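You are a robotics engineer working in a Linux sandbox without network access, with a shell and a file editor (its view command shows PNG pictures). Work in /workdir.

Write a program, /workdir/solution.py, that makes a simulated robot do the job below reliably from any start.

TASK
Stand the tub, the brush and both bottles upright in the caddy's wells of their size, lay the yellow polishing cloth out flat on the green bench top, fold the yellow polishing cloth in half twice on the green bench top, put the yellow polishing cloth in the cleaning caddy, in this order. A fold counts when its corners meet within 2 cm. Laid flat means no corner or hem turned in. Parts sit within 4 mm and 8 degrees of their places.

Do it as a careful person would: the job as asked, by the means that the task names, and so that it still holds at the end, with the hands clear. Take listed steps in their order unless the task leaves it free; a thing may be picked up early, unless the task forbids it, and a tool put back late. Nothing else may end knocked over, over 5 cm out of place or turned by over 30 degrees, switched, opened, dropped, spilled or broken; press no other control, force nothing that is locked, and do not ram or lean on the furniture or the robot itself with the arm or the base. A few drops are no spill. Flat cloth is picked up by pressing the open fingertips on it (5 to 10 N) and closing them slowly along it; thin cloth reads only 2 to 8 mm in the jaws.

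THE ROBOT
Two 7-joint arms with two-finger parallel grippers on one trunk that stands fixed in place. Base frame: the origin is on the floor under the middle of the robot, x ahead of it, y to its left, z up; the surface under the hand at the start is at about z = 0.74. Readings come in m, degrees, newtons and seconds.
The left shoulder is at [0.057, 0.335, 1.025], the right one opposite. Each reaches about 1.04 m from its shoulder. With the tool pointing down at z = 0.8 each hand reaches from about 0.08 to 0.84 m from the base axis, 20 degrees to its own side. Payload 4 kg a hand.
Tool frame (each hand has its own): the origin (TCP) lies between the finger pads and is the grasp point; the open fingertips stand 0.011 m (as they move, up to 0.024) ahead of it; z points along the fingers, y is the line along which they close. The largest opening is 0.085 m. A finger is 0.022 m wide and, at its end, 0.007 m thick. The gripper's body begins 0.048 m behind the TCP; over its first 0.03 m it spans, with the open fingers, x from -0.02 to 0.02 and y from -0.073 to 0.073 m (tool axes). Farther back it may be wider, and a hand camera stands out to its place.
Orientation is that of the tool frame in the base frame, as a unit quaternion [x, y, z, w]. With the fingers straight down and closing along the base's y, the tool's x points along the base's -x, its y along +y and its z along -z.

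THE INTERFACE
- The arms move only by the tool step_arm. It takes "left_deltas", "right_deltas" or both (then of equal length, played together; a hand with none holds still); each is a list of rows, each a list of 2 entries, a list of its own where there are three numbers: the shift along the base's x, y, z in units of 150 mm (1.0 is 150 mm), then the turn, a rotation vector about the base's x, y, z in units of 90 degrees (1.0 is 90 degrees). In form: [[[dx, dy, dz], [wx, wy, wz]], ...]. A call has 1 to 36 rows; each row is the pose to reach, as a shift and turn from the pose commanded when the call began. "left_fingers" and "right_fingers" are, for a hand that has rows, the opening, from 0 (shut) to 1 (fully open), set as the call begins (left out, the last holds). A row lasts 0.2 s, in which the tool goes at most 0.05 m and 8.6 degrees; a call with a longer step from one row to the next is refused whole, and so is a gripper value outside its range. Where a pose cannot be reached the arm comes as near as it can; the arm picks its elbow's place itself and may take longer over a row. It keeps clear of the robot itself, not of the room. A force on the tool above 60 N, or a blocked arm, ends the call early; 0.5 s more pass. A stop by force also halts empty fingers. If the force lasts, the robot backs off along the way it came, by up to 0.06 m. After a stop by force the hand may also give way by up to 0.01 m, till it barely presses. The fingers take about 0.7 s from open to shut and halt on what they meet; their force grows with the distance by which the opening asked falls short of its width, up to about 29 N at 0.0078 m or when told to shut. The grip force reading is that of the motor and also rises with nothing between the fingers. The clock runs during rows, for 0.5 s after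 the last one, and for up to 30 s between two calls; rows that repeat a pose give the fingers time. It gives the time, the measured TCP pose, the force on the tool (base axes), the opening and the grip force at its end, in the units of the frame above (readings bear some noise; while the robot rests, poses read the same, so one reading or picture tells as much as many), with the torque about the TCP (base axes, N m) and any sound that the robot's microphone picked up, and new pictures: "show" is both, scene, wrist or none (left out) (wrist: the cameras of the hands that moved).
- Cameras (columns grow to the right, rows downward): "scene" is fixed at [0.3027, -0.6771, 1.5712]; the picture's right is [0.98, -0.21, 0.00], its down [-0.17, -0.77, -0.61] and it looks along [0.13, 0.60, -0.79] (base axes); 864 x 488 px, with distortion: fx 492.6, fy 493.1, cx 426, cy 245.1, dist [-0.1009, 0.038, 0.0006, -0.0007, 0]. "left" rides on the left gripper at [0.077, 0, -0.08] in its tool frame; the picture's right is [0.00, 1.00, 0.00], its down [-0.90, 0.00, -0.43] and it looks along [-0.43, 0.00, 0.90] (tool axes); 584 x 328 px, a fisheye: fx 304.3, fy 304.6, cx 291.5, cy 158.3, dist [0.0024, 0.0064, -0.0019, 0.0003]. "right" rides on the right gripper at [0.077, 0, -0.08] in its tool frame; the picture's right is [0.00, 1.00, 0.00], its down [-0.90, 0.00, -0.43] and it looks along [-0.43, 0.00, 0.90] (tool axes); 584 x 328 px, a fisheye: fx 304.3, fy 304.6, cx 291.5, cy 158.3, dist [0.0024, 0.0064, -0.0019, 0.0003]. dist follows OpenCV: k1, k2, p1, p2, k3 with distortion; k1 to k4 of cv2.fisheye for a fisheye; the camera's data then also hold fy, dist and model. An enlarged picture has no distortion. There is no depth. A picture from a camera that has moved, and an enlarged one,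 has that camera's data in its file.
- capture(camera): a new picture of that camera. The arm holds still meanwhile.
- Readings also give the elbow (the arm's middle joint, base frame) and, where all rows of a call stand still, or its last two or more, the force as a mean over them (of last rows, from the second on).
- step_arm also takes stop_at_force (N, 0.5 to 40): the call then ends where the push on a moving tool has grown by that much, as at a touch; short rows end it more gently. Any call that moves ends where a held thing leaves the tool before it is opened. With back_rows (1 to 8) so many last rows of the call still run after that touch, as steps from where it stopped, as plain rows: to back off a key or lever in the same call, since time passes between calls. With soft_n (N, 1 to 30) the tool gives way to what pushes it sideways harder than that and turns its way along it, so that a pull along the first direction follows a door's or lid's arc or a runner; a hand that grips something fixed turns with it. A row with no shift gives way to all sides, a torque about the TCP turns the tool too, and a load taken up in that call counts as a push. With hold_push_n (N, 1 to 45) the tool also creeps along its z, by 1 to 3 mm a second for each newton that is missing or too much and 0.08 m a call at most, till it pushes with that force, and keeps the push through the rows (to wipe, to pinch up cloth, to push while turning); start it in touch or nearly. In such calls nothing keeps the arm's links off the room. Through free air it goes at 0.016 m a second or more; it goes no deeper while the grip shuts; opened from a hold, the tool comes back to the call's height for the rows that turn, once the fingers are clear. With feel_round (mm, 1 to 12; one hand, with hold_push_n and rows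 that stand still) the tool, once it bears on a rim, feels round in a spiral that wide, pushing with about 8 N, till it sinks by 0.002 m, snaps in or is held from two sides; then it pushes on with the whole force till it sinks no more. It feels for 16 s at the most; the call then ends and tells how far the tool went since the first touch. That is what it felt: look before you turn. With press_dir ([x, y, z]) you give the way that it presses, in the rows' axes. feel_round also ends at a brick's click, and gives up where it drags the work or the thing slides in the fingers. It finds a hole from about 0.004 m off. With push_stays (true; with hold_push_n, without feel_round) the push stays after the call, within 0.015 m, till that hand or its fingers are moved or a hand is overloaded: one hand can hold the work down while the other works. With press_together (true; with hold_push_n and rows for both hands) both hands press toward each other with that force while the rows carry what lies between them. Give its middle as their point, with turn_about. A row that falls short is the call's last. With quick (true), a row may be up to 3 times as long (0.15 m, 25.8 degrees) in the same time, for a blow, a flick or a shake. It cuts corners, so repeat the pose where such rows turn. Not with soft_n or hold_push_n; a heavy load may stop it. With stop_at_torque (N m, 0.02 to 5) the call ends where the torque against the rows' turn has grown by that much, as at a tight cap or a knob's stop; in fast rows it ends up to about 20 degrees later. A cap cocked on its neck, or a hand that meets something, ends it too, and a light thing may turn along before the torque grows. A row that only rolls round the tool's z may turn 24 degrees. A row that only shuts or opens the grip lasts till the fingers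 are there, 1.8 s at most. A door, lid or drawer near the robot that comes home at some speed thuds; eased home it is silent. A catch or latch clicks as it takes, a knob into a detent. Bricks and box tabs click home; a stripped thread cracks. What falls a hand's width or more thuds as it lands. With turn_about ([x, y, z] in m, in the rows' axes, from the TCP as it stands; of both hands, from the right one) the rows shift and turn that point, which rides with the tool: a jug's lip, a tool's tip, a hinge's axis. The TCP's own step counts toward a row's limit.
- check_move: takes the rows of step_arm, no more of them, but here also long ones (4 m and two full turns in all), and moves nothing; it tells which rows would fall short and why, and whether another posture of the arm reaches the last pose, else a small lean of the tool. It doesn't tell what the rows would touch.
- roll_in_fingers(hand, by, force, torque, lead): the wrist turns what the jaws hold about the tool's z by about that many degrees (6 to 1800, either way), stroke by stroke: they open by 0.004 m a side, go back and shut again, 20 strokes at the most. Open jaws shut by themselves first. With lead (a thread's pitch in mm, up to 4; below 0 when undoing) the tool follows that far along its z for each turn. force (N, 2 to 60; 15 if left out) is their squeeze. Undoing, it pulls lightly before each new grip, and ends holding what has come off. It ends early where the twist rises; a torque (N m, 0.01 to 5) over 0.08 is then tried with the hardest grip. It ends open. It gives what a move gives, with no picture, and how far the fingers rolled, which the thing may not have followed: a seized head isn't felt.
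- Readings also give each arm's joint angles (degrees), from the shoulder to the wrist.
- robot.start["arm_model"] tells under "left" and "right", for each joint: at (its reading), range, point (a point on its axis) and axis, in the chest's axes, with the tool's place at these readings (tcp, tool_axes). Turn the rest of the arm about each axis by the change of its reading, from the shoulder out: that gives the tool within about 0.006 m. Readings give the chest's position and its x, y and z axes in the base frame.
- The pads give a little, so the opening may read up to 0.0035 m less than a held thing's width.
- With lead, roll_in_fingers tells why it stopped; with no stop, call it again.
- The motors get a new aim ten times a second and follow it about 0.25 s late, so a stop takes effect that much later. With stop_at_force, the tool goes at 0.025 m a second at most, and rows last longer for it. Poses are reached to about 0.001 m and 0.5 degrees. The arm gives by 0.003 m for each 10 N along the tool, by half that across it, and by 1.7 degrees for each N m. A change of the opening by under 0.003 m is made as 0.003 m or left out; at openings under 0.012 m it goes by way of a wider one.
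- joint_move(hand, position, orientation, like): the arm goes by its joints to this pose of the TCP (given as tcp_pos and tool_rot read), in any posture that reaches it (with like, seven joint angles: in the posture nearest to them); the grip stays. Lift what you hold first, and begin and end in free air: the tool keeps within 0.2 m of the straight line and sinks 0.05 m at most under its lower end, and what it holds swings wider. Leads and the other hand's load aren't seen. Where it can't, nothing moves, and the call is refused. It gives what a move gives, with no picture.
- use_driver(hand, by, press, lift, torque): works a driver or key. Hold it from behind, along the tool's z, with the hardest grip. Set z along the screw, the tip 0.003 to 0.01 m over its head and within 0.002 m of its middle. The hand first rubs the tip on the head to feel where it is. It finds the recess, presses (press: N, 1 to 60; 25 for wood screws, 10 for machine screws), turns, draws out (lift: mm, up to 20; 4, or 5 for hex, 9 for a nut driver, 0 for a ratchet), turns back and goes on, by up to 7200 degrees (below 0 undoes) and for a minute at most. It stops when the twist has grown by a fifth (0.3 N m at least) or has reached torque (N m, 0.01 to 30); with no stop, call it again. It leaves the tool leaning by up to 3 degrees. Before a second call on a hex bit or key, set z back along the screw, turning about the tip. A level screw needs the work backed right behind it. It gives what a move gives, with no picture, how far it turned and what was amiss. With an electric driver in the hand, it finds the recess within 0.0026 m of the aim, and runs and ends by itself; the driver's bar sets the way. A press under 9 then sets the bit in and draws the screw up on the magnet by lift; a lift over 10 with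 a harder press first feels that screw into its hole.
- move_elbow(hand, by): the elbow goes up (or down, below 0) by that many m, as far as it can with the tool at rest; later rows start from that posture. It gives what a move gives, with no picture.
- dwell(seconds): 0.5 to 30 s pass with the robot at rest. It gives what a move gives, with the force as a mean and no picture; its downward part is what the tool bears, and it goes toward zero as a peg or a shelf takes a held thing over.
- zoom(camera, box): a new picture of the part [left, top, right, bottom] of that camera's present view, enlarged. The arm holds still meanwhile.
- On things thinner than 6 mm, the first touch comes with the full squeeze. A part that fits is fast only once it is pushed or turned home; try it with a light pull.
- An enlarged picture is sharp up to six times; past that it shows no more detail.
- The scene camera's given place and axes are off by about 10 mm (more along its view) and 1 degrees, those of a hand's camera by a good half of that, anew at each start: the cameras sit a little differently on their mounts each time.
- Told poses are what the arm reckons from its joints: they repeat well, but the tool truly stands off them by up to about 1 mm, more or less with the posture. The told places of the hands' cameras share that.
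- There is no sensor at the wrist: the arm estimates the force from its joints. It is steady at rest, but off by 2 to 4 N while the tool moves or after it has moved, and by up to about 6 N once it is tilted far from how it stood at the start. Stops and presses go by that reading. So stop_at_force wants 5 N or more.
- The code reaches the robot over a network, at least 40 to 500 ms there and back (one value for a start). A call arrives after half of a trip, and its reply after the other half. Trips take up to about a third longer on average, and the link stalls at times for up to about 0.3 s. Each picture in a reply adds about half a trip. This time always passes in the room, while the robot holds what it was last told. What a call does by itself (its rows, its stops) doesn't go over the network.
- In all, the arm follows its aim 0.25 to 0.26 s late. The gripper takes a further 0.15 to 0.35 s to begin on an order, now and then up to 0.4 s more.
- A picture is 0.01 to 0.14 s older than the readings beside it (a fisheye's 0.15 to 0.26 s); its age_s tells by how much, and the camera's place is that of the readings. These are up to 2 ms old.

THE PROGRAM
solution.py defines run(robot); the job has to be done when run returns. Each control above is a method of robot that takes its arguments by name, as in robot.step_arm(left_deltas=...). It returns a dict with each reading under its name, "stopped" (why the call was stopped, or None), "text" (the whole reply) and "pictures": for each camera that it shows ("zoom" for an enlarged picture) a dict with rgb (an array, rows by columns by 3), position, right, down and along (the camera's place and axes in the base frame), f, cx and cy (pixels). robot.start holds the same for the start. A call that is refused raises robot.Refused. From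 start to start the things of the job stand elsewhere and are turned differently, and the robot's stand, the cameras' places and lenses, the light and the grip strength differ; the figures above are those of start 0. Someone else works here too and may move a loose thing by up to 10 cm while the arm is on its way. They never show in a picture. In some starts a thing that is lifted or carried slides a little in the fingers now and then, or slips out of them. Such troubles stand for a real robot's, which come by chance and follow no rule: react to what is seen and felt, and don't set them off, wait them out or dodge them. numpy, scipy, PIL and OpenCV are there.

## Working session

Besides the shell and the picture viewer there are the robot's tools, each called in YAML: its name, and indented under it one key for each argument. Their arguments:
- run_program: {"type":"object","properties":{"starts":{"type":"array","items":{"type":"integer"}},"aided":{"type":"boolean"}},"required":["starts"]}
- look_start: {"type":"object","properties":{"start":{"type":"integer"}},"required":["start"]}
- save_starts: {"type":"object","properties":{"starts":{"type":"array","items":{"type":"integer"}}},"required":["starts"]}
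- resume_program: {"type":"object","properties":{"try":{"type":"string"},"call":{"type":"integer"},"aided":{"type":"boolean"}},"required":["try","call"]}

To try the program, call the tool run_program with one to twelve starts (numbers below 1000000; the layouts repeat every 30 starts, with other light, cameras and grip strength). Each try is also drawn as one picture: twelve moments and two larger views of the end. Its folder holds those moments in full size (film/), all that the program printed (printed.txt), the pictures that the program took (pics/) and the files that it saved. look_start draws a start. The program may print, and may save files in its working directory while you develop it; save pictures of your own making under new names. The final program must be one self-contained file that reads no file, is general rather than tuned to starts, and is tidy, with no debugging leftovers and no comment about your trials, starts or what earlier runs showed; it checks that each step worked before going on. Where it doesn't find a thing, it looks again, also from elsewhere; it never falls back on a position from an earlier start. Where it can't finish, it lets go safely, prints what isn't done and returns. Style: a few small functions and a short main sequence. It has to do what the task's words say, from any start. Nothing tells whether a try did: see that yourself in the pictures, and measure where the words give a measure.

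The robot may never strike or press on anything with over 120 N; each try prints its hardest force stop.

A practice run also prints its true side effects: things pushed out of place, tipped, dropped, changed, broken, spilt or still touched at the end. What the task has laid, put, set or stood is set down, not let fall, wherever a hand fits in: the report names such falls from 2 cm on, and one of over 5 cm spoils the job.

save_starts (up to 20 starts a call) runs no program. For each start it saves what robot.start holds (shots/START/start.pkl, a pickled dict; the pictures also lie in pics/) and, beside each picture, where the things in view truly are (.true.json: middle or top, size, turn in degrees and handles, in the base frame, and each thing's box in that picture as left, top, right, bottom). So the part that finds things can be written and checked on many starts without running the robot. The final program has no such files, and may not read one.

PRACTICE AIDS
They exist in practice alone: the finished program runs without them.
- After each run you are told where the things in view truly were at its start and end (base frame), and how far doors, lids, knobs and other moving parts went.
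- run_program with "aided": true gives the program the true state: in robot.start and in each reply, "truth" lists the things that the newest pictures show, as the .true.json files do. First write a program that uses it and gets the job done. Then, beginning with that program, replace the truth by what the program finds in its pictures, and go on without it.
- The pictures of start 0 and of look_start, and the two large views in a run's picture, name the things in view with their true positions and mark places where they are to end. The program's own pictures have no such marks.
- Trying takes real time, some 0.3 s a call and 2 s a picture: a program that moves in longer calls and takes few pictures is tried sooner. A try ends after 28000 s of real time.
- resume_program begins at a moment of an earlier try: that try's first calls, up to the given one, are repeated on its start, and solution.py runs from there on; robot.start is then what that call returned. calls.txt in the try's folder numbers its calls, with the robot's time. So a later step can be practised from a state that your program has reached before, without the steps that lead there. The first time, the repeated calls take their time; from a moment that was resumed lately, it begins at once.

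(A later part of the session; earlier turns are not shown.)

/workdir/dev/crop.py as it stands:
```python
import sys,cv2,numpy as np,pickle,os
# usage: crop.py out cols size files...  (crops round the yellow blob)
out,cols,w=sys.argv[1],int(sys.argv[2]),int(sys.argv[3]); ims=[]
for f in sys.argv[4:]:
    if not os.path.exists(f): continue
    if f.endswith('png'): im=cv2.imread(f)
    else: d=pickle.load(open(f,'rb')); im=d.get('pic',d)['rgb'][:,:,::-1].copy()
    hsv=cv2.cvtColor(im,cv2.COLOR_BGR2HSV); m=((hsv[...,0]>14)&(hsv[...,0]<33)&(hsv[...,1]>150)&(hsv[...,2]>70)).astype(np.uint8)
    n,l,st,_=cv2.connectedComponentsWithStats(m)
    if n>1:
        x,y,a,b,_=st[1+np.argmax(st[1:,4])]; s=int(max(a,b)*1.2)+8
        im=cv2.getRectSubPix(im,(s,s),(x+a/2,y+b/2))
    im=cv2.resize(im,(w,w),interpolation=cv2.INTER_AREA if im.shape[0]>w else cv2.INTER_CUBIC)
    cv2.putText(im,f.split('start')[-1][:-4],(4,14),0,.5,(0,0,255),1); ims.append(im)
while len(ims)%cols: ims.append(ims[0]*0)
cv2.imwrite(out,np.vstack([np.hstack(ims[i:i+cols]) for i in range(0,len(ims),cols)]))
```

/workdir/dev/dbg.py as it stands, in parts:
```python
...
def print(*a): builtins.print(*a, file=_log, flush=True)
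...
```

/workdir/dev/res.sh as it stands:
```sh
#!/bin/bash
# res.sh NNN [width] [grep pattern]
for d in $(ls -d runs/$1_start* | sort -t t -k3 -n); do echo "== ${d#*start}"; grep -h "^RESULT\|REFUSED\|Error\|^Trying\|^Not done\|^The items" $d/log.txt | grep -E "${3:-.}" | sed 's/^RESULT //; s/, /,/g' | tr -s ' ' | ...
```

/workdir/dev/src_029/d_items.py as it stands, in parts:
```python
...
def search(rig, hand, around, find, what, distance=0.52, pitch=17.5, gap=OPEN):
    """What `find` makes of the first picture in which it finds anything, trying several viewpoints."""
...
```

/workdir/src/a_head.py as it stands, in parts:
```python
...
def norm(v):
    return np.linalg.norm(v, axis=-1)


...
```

run_program:
  starts: [4,5,6,7,8,9,11,12,13,15,17,23]
  aided: true

```text
start 4: the program ran to its end; ended at 256 s after 94 calls; force stops 0; side effects: none; picture: runs/035_start4/film.png
truly, at the start (base frame, m): cleaning caddy middle [0.44, 0.063, 0.754], turned -92.0 degrees; green swab tub middle [0.258, 0.167, 0.78], turned -92.0 degrees; blue screen spray middle [0.252, 0.037, 0.792], turned -92.0 degrees; red keyboard brush middle [0.255, 0.099, 0.78], turned -92.0 degrees; orange dropper bottle middle [0.25, -0.021, 0.779], turned -92.0 degrees; yellow polishing cloth middle [0.395, -0.337, 0.759], its own corners [[0.462, -0.36, 0.741], [0.472, -0.266, 0.741], [0.305, -0.354, 0.741], [0.391, -0.463, 0.741]], 25% lying open; green bench top top [0.53, -0.355, 0.74], turned -90.0 degrees; cleaning caddy top [0.441, 0.097, 0.744], turned -92.0 degrees; bottle tray middle [0.254, 0.079, 0.744], turned -92.0 degrees
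truly, at the end (base frame, m): cleaning caddy middle [0.44, 0.063, 0.754], turned -92.0 degrees; green swab tub middle [0.258, 0.167, 0.78], turned -92.0 degrees; blue screen spray middle [0.252, 0.037, 0.792], turned -92.0 degrees; red keyboard brush middle [0.255, 0.099, 0.78], turned -92.0 degrees; orange dropper bottle middle [0.25, -0.021, 0.779], turned -92.0 degrees; yellow polishing cloth middle [0.556, -0.286, 0.744], its own corners [[0.586, -0.39, 0.742], [0.596, -0.382, 0.755], [0.597, -0.381, 0.757], [0.585, -0.382, 0.741]], 27% lying open; green bench top top [0.53, -0.355, 0.74], turned -90.0 degrees; cleaning caddy top [0.441, 0.097, 0.744], turned -92.0 degrees

start 5: the program ran to its end; ended at 246 s after 90 calls; force stops 0; side effects: none; picture: runs/035_start5/film.png
truly, at the start (base frame, m): cleaning caddy middle [0.555, 0.17, 0.754], turned -90.0 degrees; green swab tub middle [0.361, 0.256, 0.78], turned -90.0 degrees; blue screen spray middle [0.361, 0.126, 0.792], turned -90.0 degrees; red keyboard brush middle [0.361, 0.188, 0.78], turned -90.0 degrees; orange dropper bottle middle [0.36, 0.068, 0.779], turned -90.0 degrees; yellow polishing cloth middle [0.495, -0.237, 0.759], its own corners [[0.562, -0.26, 0.741], [0.572, -0.166, 0.741], [0.405, -0.254, 0.741], [0.491, -0.363, 0.741]], 25% lying open; green bench top top [0.63, -0.255, 0.74], turned -90.0 degrees; cleaning caddy top [0.555, 0.204, 0.744], turned -90.0 degrees; bottle tray middle [0.361, 0.168, 0.744], turned -90.0 degrees
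truly, at the end (base frame, m): cleaning caddy middle [0.555, 0.17, 0.754], turned -90.0 degrees; green swab tub middle [0.361, 0.256, 0.78], turned -90.0 degrees; blue screen spray middle [0.361, 0.126, 0.792], turned -90.0 degrees; red keyboard brush middle [0.361, 0.188, 0.78], turned -90.0 degrees; orange dropper bottle middle [0.36, 0.068, 0.779], turned -90.0 degrees; yellow polishing cloth middle [0.546, -0.167, 0.745], its own corners [[0.583, -0.266, 0.742], [0.596, -0.263, 0.756], [0.597, -0.257, 0.755], [0.58, -0.259, 0.741]], 27% lying open; green bench top top [0.63, -0.255, 0.74], turned -90.0 degrees; cleaning caddy top [0.555, 0.204, 0.744], turned -90.0 degrees

start 6: the program ran to its end; ended at 277 s after 106 calls; force stops 0; side effects: none; picture: runs/035_start6/film.png
truly, at the start (base frame, m): cleaning caddy middle [0.549, 0.18, 0.754], turned -90.0 degrees; green swab tub middle [0.351, 0.28, 0.78], turned -88.0 degrees; blue screen spray middle [0.355, 0.15, 0.792], turned -88.0 degrees; red keyboard brush middle [0.353, 0.212, 0.78], turned -88.0 degrees; orange dropper bottle middle [0.357, 0.092, 0.779], turned -88.0 degrees; yellow polishing cloth middle [0.495, -0.237, 0.759], its own corners [[0.562, -0.26, 0.741], [0.572, -0.166, 0.741], [0.405, -0.254, 0.741], [0.491, -0.363, 0.741]], 25% lying open; green bench top top [0.63, -0.255, 0.74], turned -90.0 degrees; cleaning caddy top [0.549, 0.214, 0.744], turned -90.0 degrees; bottle tray middle [0.354, 0.192, 0.744], turned -88.0 degrees
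truly, at the end (base frame, m): cleaning caddy middle [0.549, 0.18, 0.754], turned -90.0 degrees; green swab tub middle [0.351, 0.28, 0.78], turned -88.0 degrees; blue screen spray middle [0.355, 0.15, 0.792], turned -88.0 degrees; red keyboard brush middle [0.353, 0.212, 0.78], turned -88.0 degrees; orange dropper bottle middle [0.357, 0.092, 0.779], turned -88.0 degrees; yellow polishing cloth middle [0.594, -0.178, 0.745], its own corners [[0.634, -0.276, 0.743], [0.604, -0.256, 0.757], [0.579, -0.24, 0.748], [0.629, -0.269, 0.741]], 25% lying open; green bench top top [0.63, -0.255, 0.74], turned -90.0 degrees; cleaning caddy top [0.549, 0.214, 0.744], turned -90.0 degrees; bottle tray middle [0.354, 0.192, 0.744], turned -88.0 degrees

start 7: the program ran to its end; ended at 261 s after 93 calls; force stops 0; side effects: none; picture: runs/035_start7/film.png
truly, at the start (base frame, m): cleaning caddy middle [0.44, 0.168, 0.754], turned -88.0 degrees; green swab tub middle [0.268, 0.258, 0.78], turned -90.0 degrees; blue screen spray middle [0.268, 0.128, 0.792], turned -90.0 degrees; red keyboard brush middle [0.268, 0.19, 0.78], turned -90.0 degrees; orange dropper bottle middle [0.268, 0.07, 0.779], turned -90.0 degrees; yellow polishing cloth middle [0.395, -0.237, 0.759], its own corners [[0.462, -0.26, 0.741], [0.472, -0.166, 0.741], [0.305, -0.254, 0.741], [0.391, -0.363, 0.741]], 25% lying open; green bench top top [0.53, -0.255, 0.74], turned -90.0 degrees; cleaning caddy top [0.439, 0.202, 0.744], turned -88.0 degrees; bottle tray middle [0.268, 0.17, 0.744], turned -90.0 degrees
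truly, at the end (base frame, m): cleaning caddy middle [0.44, 0.168, 0.754], turned -88.0 degrees; green swab tub middle [0.268, 0.258, 0.78], turned -90.0 degrees; blue screen spray middle [0.268, 0.128, 0.792], turned -90.0 degrees; red keyboard brush middle [0.268, 0.19, 0.78], turned -90.0 degrees; orange dropper bottle middle [0.268, 0.07, 0.779], turned -90.0 degrees; yellow polishing cloth middle [0.604, -0.193, 0.747], its own corners [[0.634, -0.289, 0.746], [0.6, -0.234, 0.753], [0.593, -0.267, 0.75], [0.65, -0.283, 0.745]], 24% lying open; green bench top top [0.53, -0.255, 0.74], turned -90.0 degrees; cleaning caddy top [0.439, 0.202, 0.744], turned -88.0 degrees

start 8: the program ran to its end; ended at 249 s after 93 calls; force stops 0; side effects: none; picture: runs/035_start8/film.png
truly, at the start (base frame, m): cleaning caddy middle [0.6, 0.162, 0.754], turned -90.0 degrees; green swab tub middle [0.403, 0.246, 0.78], turned -90.0 degrees; blue screen spray middle [0.404, 0.116, 0.792], turned -90.0 degrees; red keyboard brush middle [0.404, 0.178, 0.78], turned -90.0 degrees; orange dropper bottle middle [0.405, 0.058, 0.779], turned -90.0 degrees; yellow polishing cloth middle [0.545, -0.237, 0.759], its own corners [[0.612, -0.26, 0.741], [0.622, -0.166, 0.741], [0.455, -0.254, 0.741], [0.541, -0.363, 0.741]], 25% lying open; green bench top top [0.68, -0.255, 0.74], turned -90.0 degrees; cleaning caddy top [0.6, 0.196, 0.744], turned -90.0 degrees; bottle tray middle [0.404, 0.158, 0.744], turned -90.0 degrees
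truly, at the end (base frame, m): cleaning caddy middle [0.6, 0.162, 0.754], turned -90.0 degrees; green swab tub middle [0.403, 0.246, 0.78], turned -90.0 degrees; blue screen spray middle [0.404, 0.116, 0.792], turned -90.0 degrees; red keyboard brush middle [0.404, 0.178, 0.78], turned -90.0 degrees; orange dropper bottle middle [0.405, 0.058, 0.779], turned -90.0 degrees; yellow polishing cloth middle [0.604, -0.184, 0.744], its own corners [[0.637, -0.28, 0.743], [0.658, -0.281, 0.752], [0.657, -0.277, 0.755], [0.636, -0.273, 0.741]], 28% lying open; green bench top top [0.68, -0.255, 0.74], turned -90.0 degrees; cleaning caddy top [0.6, 0.196, 0.744], turned -90.0 degrees

start 9: the program ran to its end; ended at 169 s after 62 calls; force stops 0; side effects: polishing cloth is still touched; picture: runs/035_start9/film.png
truly, at the start (base frame, m): cleaning caddy middle [0.502, 0.157, 0.754], turned -88.0 degrees; green swab tub middle [0.311, 0.287, 0.78], turned -88.0 degrees; blue screen spray middle [0.315, 0.157, 0.792], turned -88.0 degrees; red keyboard brush middle [0.313, 0.219, 0.78], turned -88.0 degrees; orange dropper bottle middle [0.317, 0.099, 0.779], turned -88.0 degrees; yellow polishing cloth middle [0.445, -0.237, 0.759], its own corners [[0.512, -0.26, 0.741], [0.522, -0.166, 0.741], [0.355, -0.254, 0.741], [0.441, -0.363, 0.741]], 25% lying open; green bench top top [0.58, -0.255, 0.74], turned -90.0 degrees; cleaning caddy top [0.501, 0.191, 0.744], turned -88.0 degrees; bottle tray middle [0.314, 0.199, 0.744], turned -88.0 degrees
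truly, at the end (base frame, m): cleaning caddy middle [0.502, 0.157, 0.754], turned -88.0 degrees; green swab tub middle [0.311, 0.287, 0.78], turned -88.0 degrees; blue screen spray middle [0.315, 0.157, 0.792], turned -88.0 degrees; red keyboard brush middle [0.313, 0.219, 0.78], turned -88.0 degrees; orange dropper bottle middle [0.317, 0.099, 0.779], turned -88.0 degrees; yellow polishing cloth middle [0.425, -0.139, 0.75], its own corners [[0.362, -0.194, 0.78], [0.33, -0.18, 0.741], [0.327, -0.174, 0.741], [0.369, -0.196, 0.769]], 26% lying open; green bench top top [0.58, -0.255, 0.74], turned -90.0 degrees; cleaning caddy top [0.501, 0.191, 0.744], turned -88.0 degrees; bottle tray middle [0.314, 0.199, 0.744], turned -88.0 degrees

start 11: the program ran to its end; ended at 210 s after 80 calls; force stops 0; side effects: polishing cloth is still touched; picture: runs/035_start11/film.png
truly, at the start (base frame, m): cleaning caddy middle [0.555, 0.22, 0.754], turned -90.0 degrees; green swab tub middle [0.363, 0.331, 0.78], turned -90.0 degrees; blue screen spray middle [0.362, 0.201, 0.792], turned -90.0 degrees; red keyboard brush middle [0.363, 0.263, 0.78], turned -90.0 degrees; orange dropper bottle middle [0.362, 0.143, 0.779], turned -90.0 degrees; yellow polishing cloth middle [0.495, -0.187, 0.759], its own corners [[0.562, -0.21, 0.741], [0.572, -0.116, 0.741], [0.405, -0.204, 0.741], [0.491, -0.313, 0.741]], 25% lying open; green bench top top [0.63, -0.205, 0.74], turned -90.0 degrees; cleaning caddy top [0.555, 0.254, 0.744], turned -90.0 degrees; bottle tray middle [0.362, 0.243, 0.744], turned -90.0 degrees
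truly, at the end (base frame, m): cleaning caddy middle [0.555, 0.22, 0.754], turned -90.0 degrees; green swab tub middle [0.363, 0.331, 0.78], turned -90.0 degrees; blue screen spray middle [0.362, 0.201, 0.792], turned -90.0 degrees; red keyboard brush middle [0.363, 0.263, 0.78], turned -90.0 degrees; orange dropper bottle middle [0.362, 0.143, 0.779], turned -90.0 degrees; yellow polishing cloth middle [0.43, -0.077, 0.748], its own corners [[0.397, -0.131, 0.781], [0.339, -0.122, 0.741], [0.337, -0.117, 0.741], [0.379, -0.11, 0.776]], 25% lying open; green bench top top [0.63, -0.205, 0.74], turned -90.0 degrees; cleaning caddy top [0.555, 0.254, 0.744], turned -90.0 degrees; bottle tray middle [0.362, 0.243, 0.744], turned -90.0 degrees

start 12: the program ran to its end; ended at 252 s after 93 calls; force stops 0; side effects: none; picture: runs/035_start12/film.png
truly, at the start (base frame, m): cleaning caddy middle [0.443, 0.207, 0.754], turned -91.0 degrees; green swab tub middle [0.257, 0.243, 0.78], turned -93.0 degrees; blue screen spray middle [0.25, 0.113, 0.792], turned -93.0 degrees; red keyboard brush middle [0.253, 0.175, 0.78], turned -93.0 degrees; orange dropper bottle middle [0.247, 0.055, 0.779], turned -93.0 degrees; yellow polishing cloth middle [0.395, -0.237, 0.759], its own corners [[0.462, -0.26, 0.741], [0.472, -0.166, 0.741], [0.305, -0.254, 0.741], [0.391, -0.363, 0.741]], 25% lying open; green bench top top [0.53, -0.255, 0.74], turned -90.0 degrees; cleaning caddy top [0.444, 0.241, 0.744], turned -91.0 degrees; bottle tray middle [0.252, 0.155, 0.744], turned -93.0 degrees
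truly, at the end (base frame, m): cleaning caddy middle [0.443, 0.207, 0.754], turned -91.0 degrees; green swab tub middle [0.257, 0.243, 0.78], turned -93.0 degrees; blue screen spray middle [0.25, 0.113, 0.792], turned -93.0 degrees; red keyboard brush middle [0.253, 0.175, 0.78], turned -93.0 degrees; orange dropper bottle middle [0.247, 0.055, 0.779], turned -93.0 degrees; yellow polishing cloth middle [0.561, -0.141, 0.744], its own corners [[0.581, -0.243, 0.743], [0.614, -0.243, 0.745], [0.545, -0.182, 0.75], [0.583, -0.236, 0.741]], 29% lying open; green bench top top [0.53, -0.255, 0.74], turned -90.0 degrees; cleaning caddy top [0.444, 0.241, 0.744], turned -91.0 degrees

start 13: the program ran to its end; ended at 242 s after 90 calls; force stops 0; side effects: none; picture: runs/035_start13/film.png
truly, at the start (base frame, m): cleaning caddy middle [0.495, 0.158, 0.754], turned -91.0 degrees; green swab tub middle [0.308, 0.288, 0.78], turned -90.0 degrees; blue screen spray middle [0.309, 0.158, 0.792], turned -90.0 degrees; red keyboard brush middle [0.308, 0.22, 0.78], turned -90.0 degrees; orange dropper bottle middle [0.309, 0.1, 0.779], turned -90.0 degrees; yellow polishing cloth middle [0.445, -0.237, 0.759], its own corners [[0.512, -0.26, 0.741], [0.522, -0.166, 0.741], [0.355, -0.254, 0.741], [0.441, -0.363, 0.741]], 25% lying open; green bench top top [0.58, -0.255, 0.74], turned -90.0 degrees; cleaning caddy top [0.496, 0.192, 0.744], turned -91.0 degrees; bottle tray middle [0.308, 0.2, 0.744], turned -90.0 degrees
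truly, at the end (base frame, m): cleaning caddy middle [0.495, 0.158, 0.754], turned -91.0 degrees; green swab tub middle [0.308, 0.288, 0.78], turned -90.0 degrees; blue screen spray middle [0.309, 0.158, 0.792], turned -90.0 degrees; red keyboard brush middle [0.308, 0.22, 0.78], turned -90.0 degrees; orange dropper bottle middle [0.309, 0.1, 0.779], turned -90.0 degrees; yellow polishing cloth middle [0.555, -0.182, 0.745], its own corners [[0.593, -0.28, 0.742], [0.606, -0.276, 0.748], [0.606, -0.276, 0.75], [0.59, -0.275, 0.741]], 27% lying open; green bench top top [0.58, -0.255, 0.74], turned -90.0 degrees; cleaning caddy top [0.496, 0.192, 0.744], turned -91.0 degrees; bottle tray middle [0.308, 0.2, 0.744], turned -90.0 degrees

start 15: the program ran to its end; ended at 261 s after 93 calls; force stops 0; side effects: none; picture: runs/035_start15/film.png
truly, at the start (base frame, m): cleaning caddy middle [0.499, 0.114, 0.754], turned -90.0 degrees; green swab tub middle [0.324, 0.199, 0.78], turned -91.0 degrees; blue screen spray middle [0.32, 0.069, 0.792], turned -91.0 degrees; red keyboard brush middle [0.322, 0.131, 0.78], turned -91.0 degrees; orange dropper bottle middle [0.319, 0.011, 0.779], turned -91.0 degrees; yellow polishing cloth middle [0.445, -0.287, 0.759], its own corners [[0.512, -0.31, 0.741], [0.522, -0.216, 0.741], [0.355, -0.304, 0.741], [0.441, -0.413, 0.741]], 25% lying open; green bench top top [0.58, -0.305, 0.74], turned -90.0 degrees; cleaning caddy top [0.5, 0.148, 0.744], turned -90.0 degrees; bottle tray middle [0.321, 0.111, 0.744], turned -91.0 degrees
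truly, at the end (base frame, m): cleaning caddy middle [0.499, 0.114, 0.754], turned -90.0 degrees; green swab tub middle [0.324, 0.199, 0.78], turned -91.0 degrees; blue screen spray middle [0.32, 0.069, 0.792], turned -91.0 degrees; red keyboard brush middle [0.322, 0.131, 0.78], turned -91.0 degrees; orange dropper bottle middle [0.319, 0.011, 0.779], turned -91.0 degrees; yellow polishing cloth middle [0.601, -0.236, 0.746], its own corners [[0.593, -0.339, 0.742], [0.605, -0.342, 0.76], [0.608, -0.333, 0.762], [0.594, -0.331, 0.741]], 26% lying open; green bench top top [0.58, -0.305, 0.74], turned -90.0 degrees; cleaning caddy top [0.5, 0.148, 0.744], turned -90.0 degrees

start 17: the program ran to its end; ended at 267 s after 90 calls; force stops 0; side effects: none; picture: runs/035_start17/film.png
truly, at the start (base frame, m): cleaning caddy middle [0.543, 0.221, 0.754], turned -87.0 degrees; green swab tub middle [0.362, 0.31, 0.78], turned -94.0 degrees; blue screen spray middle [0.353, 0.18, 0.792], turned -94.0 degrees; red keyboard brush middle [0.357, 0.242, 0.78], turned -94.0 degrees; orange dropper bottle middle [0.349, 0.122, 0.779], turned -94.0 degrees; yellow polishing cloth middle [0.495, -0.187, 0.759], its own corners [[0.562, -0.21, 0.741], [0.572, -0.116, 0.741], [0.405, -0.204, 0.741], [0.491, -0.313, 0.741]], 25% lying open; green bench top top [0.63, -0.205, 0.74], turned -90.0 degrees; cleaning caddy top [0.542, 0.255, 0.744], turned -87.0 degrees; bottle tray middle [0.356, 0.222, 0.744], turned -94.0 degrees
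truly, at the end (base frame, m): cleaning caddy middle [0.543, 0.221, 0.754], turned -87.0 degrees; green swab tub middle [0.362, 0.31, 0.78], turned -94.0 degrees; blue screen spray middle [0.353, 0.18, 0.792], turned -94.0 degrees; red keyboard brush middle [0.357, 0.242, 0.78], turned -94.0 degrees; orange dropper bottle middle [0.349, 0.122, 0.779], turned -94.0 degrees; yellow polishing cloth middle [0.595, -0.123, 0.745], its own corners [[0.568, -0.232, 0.741], [0.6, -0.22, 0.752], [0.593, -0.216, 0.752], [0.582, -0.227, 0.741]], 28% lying open; green bench top top [0.63, -0.205, 0.74], turned -90.0 degrees; cleaning caddy top [0.542, 0.255, 0.744], turned -87.0 degrees; bottle tray middle [0.356, 0.222, 0.744], turned -94.0 degrees

start 23: the program ran to its end; ended at 241 s after 96 calls; force stops 0; side effects: none; picture: runs/035_start23/film.png
truly, at the start (base frame, m): cleaning caddy middle [0.505, 0.27, 0.754], turned -90.0 degrees; green swab tub middle [0.331, 0.367, 0.78], turned -91.0 degrees; blue screen spray middle [0.329, 0.237, 0.792], turned -91.0 degrees; red keyboard brush middle [0.33, 0.299, 0.78], turned -91.0 degrees; orange dropper bottle middle [0.327, 0.179, 0.779], turned -91.0 degrees; yellow polishing cloth middle [0.445, -0.137, 0.759], its own corners [[0.512, -0.16, 0.741], [0.522, -0.066, 0.741], [0.355, -0.154, 0.741], [0.441, -0.263, 0.741]], 25% lying open; green bench top top [0.58, -0.155, 0.74], turned -90.0 degrees; cleaning caddy top [0.505, 0.304, 0.744], turned -90.0 degrees; bottle tray middle [0.33, 0.279, 0.744], turned -91.0 degrees
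truly, at the end (base frame, m): cleaning caddy middle [0.505, 0.27, 0.754], turned -90.0 degrees; green swab tub middle [0.331, 0.367, 0.78], turned -91.0 degrees; blue screen spray middle [0.329, 0.237, 0.792], turned -91.0 degrees; red keyboard brush middle [0.33, 0.299, 0.78], turned -91.0 degrees; orange dropper bottle middle [0.327, 0.179, 0.779], turned -91.0 degrees; yellow polishing cloth middle [0.542, -0.066, 0.744], its own corners [[0.589, -0.162, 0.743], [0.596, -0.16, 0.753], [0.59, -0.157, 0.751], [0.588, -0.157, 0.741]], 27% lying open; green bench top top [0.58, -0.155, 0.74], turned -90.0 degrees; cleaning caddy top [0.505, 0.304, 0.744], turned -90.0 degrees; bottle tray middle [0.33, 0.279, 0.744], turned -91.0 degrees
```

```bash
cd /workdir; cat > dev/t_fl.py <<'E'
import re,glob,sys,numpy as np
for d in sorted(glob.glob(f'/workdir/runs/{sys.argv[1]}_start*'),key=lambda d:int(d.split('start')[1])):
    T=open(d+'/log.txt').read(); var=re.findall(r'RESULT variant (.*)',T); print('==',d.split('start')[1],var, [l[:90] for l in T.split('\n') if l.startswith('Trying') or 'Trouble' in l[:12] or 'Error' in l])
    a=None
    for m in re.finditer(r'PHASE (\w+) (\w+) (\d+) (\[\[.*?\]\]) (\[.*?\]) (\[.*?\]) (.*)',T):
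        C=np.array(eval(m[4])); H=np.array(eval(m[7])); g=np.array(eval(m[5]))*1000; f=eval(m[6])
        if m[1]!='f2': continue
        if m[2]=='before':
            a=(C[0]+C[3]-C[1]-C[2]); a[2]=0; a/=np.linalg.norm(a); v=np.array([-a[1],a[0],0]); o=(C[0]+C[3])/2
            ax=re.findall(r'RESULT   axis (\[.*?\])',T)
            if ax and eval(ax[0])[0]<0: a=-a; o=(C[1]+C[2])/2
        if len(sys.argv)>2 and not re.search(sys.argv[2],m[2]): continue
        D=C[[0,3,2,1]]-o; mx=1000*max(np.linalg.norm(p-q) for p in C for q in C)
        print('  ',m[2].ljust(7),'a',np.int32(np.round(1000*D@a)),'v',np.int32(np.round(1000*D@v)),'z',np.int32(np.round(1000*(C[[0,3,2,1],2]-.74))),'max %d'%mx,*([f'hand {1000*(H.mean(0)-o)@a:.0f} g{g[0]:.1f}/{f[0]:.0f} {g[1]:.1f}/{f[1]:.0f}'] if m[2] in('pinched','back') else []))
E
python3 dev/t_fl.py 035
```

```text
== 4 ['(0.04, 0.016, 0, 0.016, 0.045)'] []
   before  a [   3   -3 -316 -314] v [-3  3  1 -1] z [1 1 1 1] max 319
   pinched a [ -13  -18 -298 -298] v [-13  -8   2  -3] z [ 1  1 11 16] max 285 hand -297 g11.5/27 3.8/32
   back    a [-12 -16 -47 -47] v [-14  -8   3  -3] z [ 1  1 15 20] max 41 hand -46 g11.2/27 3.8/32
   open    a [-12 -16 -38 -28] v [-14  -8   2  -1] z [ 2  1 21 24] max 36
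   done    a [-12 -17 -32 -15] v [-14  -8   1  -4] z [ 2  1 21 19] max 31
   swept   a [-13 -17  -6  -6] v [-17 -10  -5  -6] z [ 2  1 17 15] max 20
== 5 ['(0.05, 0.021, 0, 0.016, 0.06)'] []
   before  a [   3   -3 -319 -315] v [-3  3  2 -2] z [1 1 1 1] max 321
   pinched a [ -21  -26 -294 -294] v [-4  1  4 -3] z [ 1  1 18 19] max 273 hand -294 g4.0/25 4.4/43
   back    a [-22 -27 -61 -62] v [-4  0  8  0] z [ 1  1 23 24] max 46 hand -62 g4.0/26 4.4/42
   open    a [-22 -27 -39 -37] v [-5  0 11  8] z [ 2  1 22 25] max 31
   done    a [-22 -27 -23 -14] v [-5  0  8  2] z [ 2  1 22 19] max 24
   swept   a [-22 -27 -11 -10] v [-5  0  8  2] z [ 2  1 15 16] max 22
== 6 ['(0.066, 0.029, 0, 0.016, 0.085)'] []
   before  a [   4   -4 -318 -314] v [-2  2  2 -2] z [1 2 1 1] max 321
   pinched a [ -30  -36 -283 -283] v [-6 -2  2 -4] z [ 3  3 10 16] max 252 hand -284 g4.5/20 4.5/20
   back    a [-30 -36 -82 -82] v [-7 -2  7  1] z [ 2  2 14 20] max 55 hand -83 g4.5/20 4.5/20
   open    a [-30 -36 -91 -90] v [-7 -2  4  2] z [ 2  1  9 12] max 62
   done    a [-30 -36 -91 -90] v [-7 -2  4  2] z [ 2  1  9 12] max 62
   swept   a [ 33  26 -31  -2] v [-7 -2  8  2] z [ 3  1  8 17] max 65
== 7 ['(0.066, 0.029, 0, 0.035, 0.085)'] []
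   before  a [  -5    5 -311 -317] v [ -5   5 -16  16] z [12  9  5  3] max 322
   pinched a [ -43  -30 -281 -310] v [-13  -2 -13  25] z [10  8 10  1] max 281 hand -283 g9.1/30 4.1/12
   back    a [ -44  -29  -80 -103] v [-13  -3  -5  34] z [10  8 35 21] max 83 hand -82 g9.1/31 4.1/13
   open    a [ -44  -29  -96 -105] v [-13  -4  -5  27] z [ 6  6 14  7] max 82
   done    a [ -44  -29  -96 -105] v [-13  -4  -5  27] z [ 6  6 14  7] max 82
   swept   a [ 30  43 -16 -20] v [-8  3  0 33] z [ 6  5 10 13] max 70
== 8 ['(0.04, 0.016, 0, 0.03, 0.06)'] []
   before  a [   2   -2 -318 -315] v [-3  3  2 -2] z [1 1 1 1] max 320
   pinched a [ -13  -16 -299 -298] v [-5  0  0 -4] z [ 1  1 10 17] max 285 hand -298 g4.8/39 4.4/24
   back    a [-13 -16 -46 -47] v [-5  0  4 -1] z [ 1  1 28 36] max 48 hand -46 g4.8/39 4.4/24
   open    a [-13 -16  -4   4] v [-6  0  5  0] z [ 2  1 22 17] max 25
   done    a [-13 -16  -4   4] v [-6  0  5  0] z [ 2  1 22 17] max 25
   swept   a [-13 -16   5   7] v [-6  0  3  0] z [ 3  1 15 12] max 25
== 9 ['(0.05, 0.021, 35, 0.03, 0.045)'] []
   before  a [   3   -3 -320 -315] v [-2  2  2 -2] z [1 1 1 1] max 322
   pinched a [ -21  -22 -299 -294] v [3 4 7 2] z [19  7  1  1] max 278 hand -23 g5.6/25 3.7/11
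== 11 ['(0.066, 0.029, 35, 0.03, 0.045)'] []
   before  a [   2   -2 -319 -316] v [-2  2  2 -2] z [3 3 1 1] max 320
   pinched a [ -33  -35 -290 -286] v [-2  7  4 -1] z [6 8 2 1] max 256 hand -35 g5.6/4 3.6/23
   back    a [-232 -234 -291 -287] v [-5  5  4  0] z [29 30  1  1] max 65 hand -236 g5.6/4 3.6/22
   open    a [-229 -251 -291 -287] v [ 5 21  4  0] z [35 37  1  1] max 70
== 12 ['(0.066, 0.029, 0, 0.02, 0.085, 0, 35)'] []
   before  a [   2   -2 -316 -314] v [-3  3  1 -1] z [8 5 3 4] max 317
   pinched a [ -33  -34 -314 -304] v [-10  -3  11  11] z [8 5 1 7] max 281 hand -285 g4.5/10 4.0/29
   back    a [ -34  -34 -114 -104] v [-12  -4  15  16] z [ 8  5  9 15] max 84 hand -84 g4.5/10 4.0/29
   open    a [ -34  -34 -109 -102] v [-12  -4  11   6] z [ 8  5 11 12] max 78
   done    a [ -34  -34 -109 -102] v [-12  -4  11   6] z [ 8  5 11 12] max 78
   swept   a [-19 -20 -74  12] v [-16  -9  29  -4] z [ 3  1 10  5] max 92
== 13 ['(0.04, 0.016, 0, 0.02, 0.06, 0.004)'] []
   before  a [   2   -2 -318 -315] v [-2  2  4 -4] z [1 1 6 4] max 320
   pinched a [ -15  -18 -302 -300] v [-4  0  2 10] z [ 2  1 13 36] max 287 hand -301 g8.4/12 3.8/4
   back    a [-14 -18 -50 -49] v [-4  0  5 13] z [ 2  1 22 44] max 57 hand -49 g8.8/13 4.9/2
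   open    a [-14 -18 -24 -20] v [-4  0  8 11] z [ 2  1 29 32] max 34
   done    a [-14 -18 -13  -6] v [-4  0  5  5] z [ 3  1 14 13] max 18
   swept   a [-14 -18  -3  -3] v [-5 -1  3  3] z [ 2  1 10  8] max 18
== 15 ['(0.033, 0.013, 0, 0.02, 0.06)'] []
   before  a [   3   -3 -319 -315] v [-2  2  2 -2] z [1 1 1 1] max 321
   pinched a [ -13  -17 -302 -302] v [-5  0  3 -3] z [ 1  1  9 13] max 289 hand -301 g2.2/23 4.4/22
   back    a [-10 -14 -37 -37] v [-6  1  4 -1] z [ 3  1 18 22] max 33 hand -36 g2.2/23 4.4/22
   open    a [-10 -15  -7  -4] v [-5  1 16  3] z [ 2  1 24 23] max 30
   done    a [-10 -15  -6  -5] v [-5  1 20  4] z [ 2  1 23 25] max 32
   swept   a [-6 -8  6  6] v [-17  -9  -6 -16] z [ 2  1 22 20] max 25
== 17 ['(0.042, 0.017, 0, 0.02, 0.06, 0, 35)'] []
   before  a [   3   -3 -319 -314] v [-3  3  2 -2] z [1 1 5 4] max 321
   pinched a [ -23  -16 -331 -300] v [-15   0  12   6] z [ 1  1  1 11] max 315 hand -299 g3.9/40 2.0/34
   back    a [-23 -15 -91 -51] v [-17  -1  30   8] z [ 1  1 42 13] max 92 hand -50 g3.9/39 2.5/34
   open    a [-23 -15 -96 -63] v [-16  -1  32  16] z [ 1  1 43 20] max 97
   done    a [-23 -15 -25 -12] v [-16  -1  17  16] z [ 1  1 13 13] max 36
   swept   a [-33 -22 -15  -7] v [-24 -15  -1  -2] z [ 1  1 12 12] max 35
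== 23 ['(0.058, 0.025, 0, 0.02, 0.07, 0.004)'] []
   before  a [   3   -3 -316 -313] v [-3  3  4 -4] z [1 1 7 5] max 318
   pinched a [ -25  -27 -292 -293] v [-6 -2 -3 -4] z [ 1  1 12 15] max 268 hand -291 g5.9/20 6.3/22
   back    a [-18 -21 -76 -77] v [-4  0 -3 -3] z [ 1  1 20 23] max 62 hand -75 g5.9/20 6.3/23
   open    a [-18 -21 -43 -46] v [-4  0  5 13] z [ 2  1 34 36] max 46
   done    a [-18 -21 -28 -17] v [-4  0  0 -1] z [ 2  1 19 19] max 20
   swept   a [-18 -21 -19 -12] v [-4  0  1  0] z [ 3  1 11 13] max 14
```

```bash
cd /workdir; f=""; for s in 5 8 13 23; do f="$f $(ls runs/035_start$s/pics/*_right.png | tail -6 | sed -n '2p;3p;5p;6p')"; done; python3 dev/crop.py pics/v.png 4 400 $f; tail -5 runs/035_start9/log.txt | cut -c1-300; tail -5 runs/035_start11/log.txt | cut -c1-300; dev/res.sh 035 135 'variant|spread|fold|Try|Error|REF' | cut -c1-120 | grep -v fold2
```

```text
  File "solution.py", line 391, in move
    raise Trouble(self.reply["stopped"] or "a pose was out of reach")
<run_path>.Trouble: a pose was out of reach

RESULT CRASH
  File "solution.py", line 391, in move
    raise Trouble(self.reply["stopped"] or "a pose was out of reach")
<run_path>.Trouble: stopped in row 1 (right hand): the arm was blocked (arm near the robot's body); the commanded pose is now the measured one

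RESULT CRASH
== 4
spread 3 [242 311 309 296] [ 4 8 18 6] TRUE open 0.85 top 0.768 edges [293,309,187,283] diag [352,400] z [0,0,2,0]
spread 4 [313 308 309 311] [3 3 2 5] TRUE open 0.98 top 0.749 edges [311,311,312,308] diag [444,434] z [0,0,0,0]
fold1 8 [156 310 154 320] [1 1 7 5] TRUE open 0.52 top 0.756 edges [8,317,3,312] diag [319,310] z [0,0,0,0]
variant (0.04,0.016,0,0.016,0.045)
== 5
spread 2 [297 303 314 313] [5 4 7 5] TRUE open 0.96 top 0.761 edges [311,313,303,293] diag [438,425] z [0,0,10,0]
spread 3 [313 310 313 314] [4 3 1 2] TRUE open 0.98 top 0.749 edges [315,314,312,312] diag [446,439] z [0,0,1,0]
fold1 7 [157 313 154 319] [2 1 6 4] TRUE open 0.52 top 0.756 edges [8,317,6,315] diag [321,311] z [0,0,0,0]
variant (0.05,0.021,0,0.016,0.06)
== 6
spread 2 [295 251 203 315] [19 18 5 13] TRUE open 0.69 top 0.779 edges [314,212,126,269] diag [338,240] z [1,0,3,0]
spread 3 [285 226 318 316] [19 7 11 10] TRUE open 0.83 top 0.772 edges [314,314,225,275] diag [388,404] z [1,0,8,0]
spread 4 [314 308 310 312] [3 4 3 6] TRUE open 0.98 top 0.754 edges [309,312,308,311] diag [442,434] z [0,0,9,0]
fold1 8 [158 311 153 320] [1 0 8 5] TRUE open 0.51 top 0.756 edges [8,317,6,314] diag [321,310] z [0,0,0,1]
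variant (0.066,0.029,0,0.016,0.085)
== 7
spread 3 [290 287 317 308] [13 3 9 8] TRUE open 0.93 top 0.76 edges [314,313,276,297] diag [432,415] z [0,0,16,0]
spread 4 [300 300 314 312] [3 4 7 3] TRUE open 0.97 top 0.753 edges [312,314,297,310] diag [443,429] z [0,0,0,0]
fold1 8 [154 305 160 319] [ 1 3 10 5] TRUE open 0.51 top 0.758 edges [14,312,32,317] diag [306,322] z [11,2,4,8]
variant (0.066,0.029,0,0.035,0.085)
== 8
spread 3 [296 301 313 309] [5 4 5 5] TRUE open 0.96 top 0.76 edges [309,314,300,295] diag [436,425] z [0,0,14,0]
spread 4 [310 306 313 310] [3 3 2 4] TRUE open 0.99 top 0.752 edges [313,314,312,311] diag [444,439] z [0,0,6,0]
fold1 8 [155 311 153 316] [1 1 6 6] TRUE open 0.51 top 0.756 edges [7,317,4,316] diag [320,312] z [0,0,0,0]
variant (0.04,0.016,0,0.03,0.06)
== 9
spread 2 [293 301 314 316] [5 5 7 4] TRUE open 0.95 top 0.76 edges [314,314,304,290] diag [438,425] z [0,0,8,0]
spread 3 [313 310 312 315] [5 3 3 3] TRUE open 1.0 top 0.751 edges [316,313,311,313] diag [446,439] z [0,0,4,0]
fold1 7 [157 313 154 318] [1 2 6 5] TRUE open 0.52 top 0.756 edges [7,317,6,316] diag [322,311] z [0,0,0,0]
variant (0.05,0.021,35,0.03,0.045)
== 11
spread 2 [296 306 312 312] [5 4 6 3] TRUE open 0.95 top 0.757 edges [310,313,294,301] diag [433,428] z [0,0,16,0]
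spread 3 [307 293 315 317] [9 3 6 5] TRUE open 0.97 top 0.756 edges [314,313,282,310] diag [429,433] z [0,0,0,0]
spread 4 [315 314 314 314] [1 2 3 4] TRUE open 1.0 top 0.749 edges [310,315,312,316] diag [444,441] z [0,0,8,0]
fold1 8 [156 313 156 321] [2 1 5 5] TRUE open 0.52 top 0.756 edges [5,317,5,316] diag [320,314] z [2,0,0,2]
variant (0.066,0.029,35,0.03,0.045)
== 12
spread 3 [303 302 309 307] [2 3 5 5] TRUE open 0.96 top 0.752 edges [312,311,302,302] diag [442,426] z [0,0,0,0]
spread 4 [309 307 310 311] [2 4 3 2] TRUE open 0.99 top 0.749 edges [314,312,308,307] diag [443,435] z [0,0,2,0]
fold1 8 [156 309 152 318] [2 1 8 4] TRUE open 0.51 top 0.756 edges [6,315,3,314] diag [317,312] z [7,3,2,4]
variant (0.066,0.029,0,0.02,0.085,0,35)
== 13
spread 2 [295 305 312 310] [3 5 7 4] TRUE open 0.95 top 0.754 edges [310,314,300,294] diag [438,423] z [0,0,0,0]
spread 3 [311 310 313 313] [4 3 3 2] TRUE open 1.0 top 0.747 edges [314,315,310,313] diag [445,439] z [0,0,0,0]
fold1 7 [156 314 155 317] [1 2 5 4] TRUE open 0.52 top 0.755 edges [6,317,8,315] diag [320,313] z [0,3,5,0]
variant (0.04,0.016,0,0.02,0.06,0.004)
== 15
spread 3 [296 302 313 312] [3 4 7 5] TRUE open 0.95 top 0.762 edges [310,314,301,297] diag [438,426] z [0,0,12,0]
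spread 4 [313 309 313 313] [3 2 3 2] TRUE open 0.99 top 0.75 edges [315,313,311,314] diag [446,439] z [0,0,4,0]
fold1 8 [156 313 154 318] [2 2 5 5] TRUE open 0.52 top 0.756 edges [7,317,6,315] diag [321,311] z [0,0,0,0]
variant (0.033,0.013,0,0.02,0.06)
== 17
spread 2 [281 261 310 323] [11 6 9 13] TRUE open 0.88 top 0.764 edges [312,313,222,294] diag [392,411] z [0,0,0,0]
spread 3 [312 309 308 311] [4 2 2 2] TRUE open 0.98 top 0.748 edges [316,311,313,312] diag [447,437] z [0,0,1,0]
fold1 7 [155 312 154 318] [1 1 6 4] TRUE open 0.52 top 0.755 edges [7,316,6,316] diag [321,311] z [0,3,4,0]
variant (0.042,0.017,0,0.02,0.06,0,35)
== 23
spread 2 [297 310 314 310] [3 6 5 5] TRUE open 0.97 top 0.752 edges [311,314,301,295] diag [439,424] z [2,0,0,0]
spread 5 [313 313 316 312] [5 5 4 2] TRUE open 1.0 top 0.75 edges [312,316,307,310] diag [442,439] z [0,0,0,0]
fold1 9 [156 316 154 318] [1 1 5 4] TRUE open 0.52 top 0.756 edges [7,316,8,313] diag [318,310] z [0,4,6,0]
variant (0.058,0.025,0,0.02,0.07,0.004)
```

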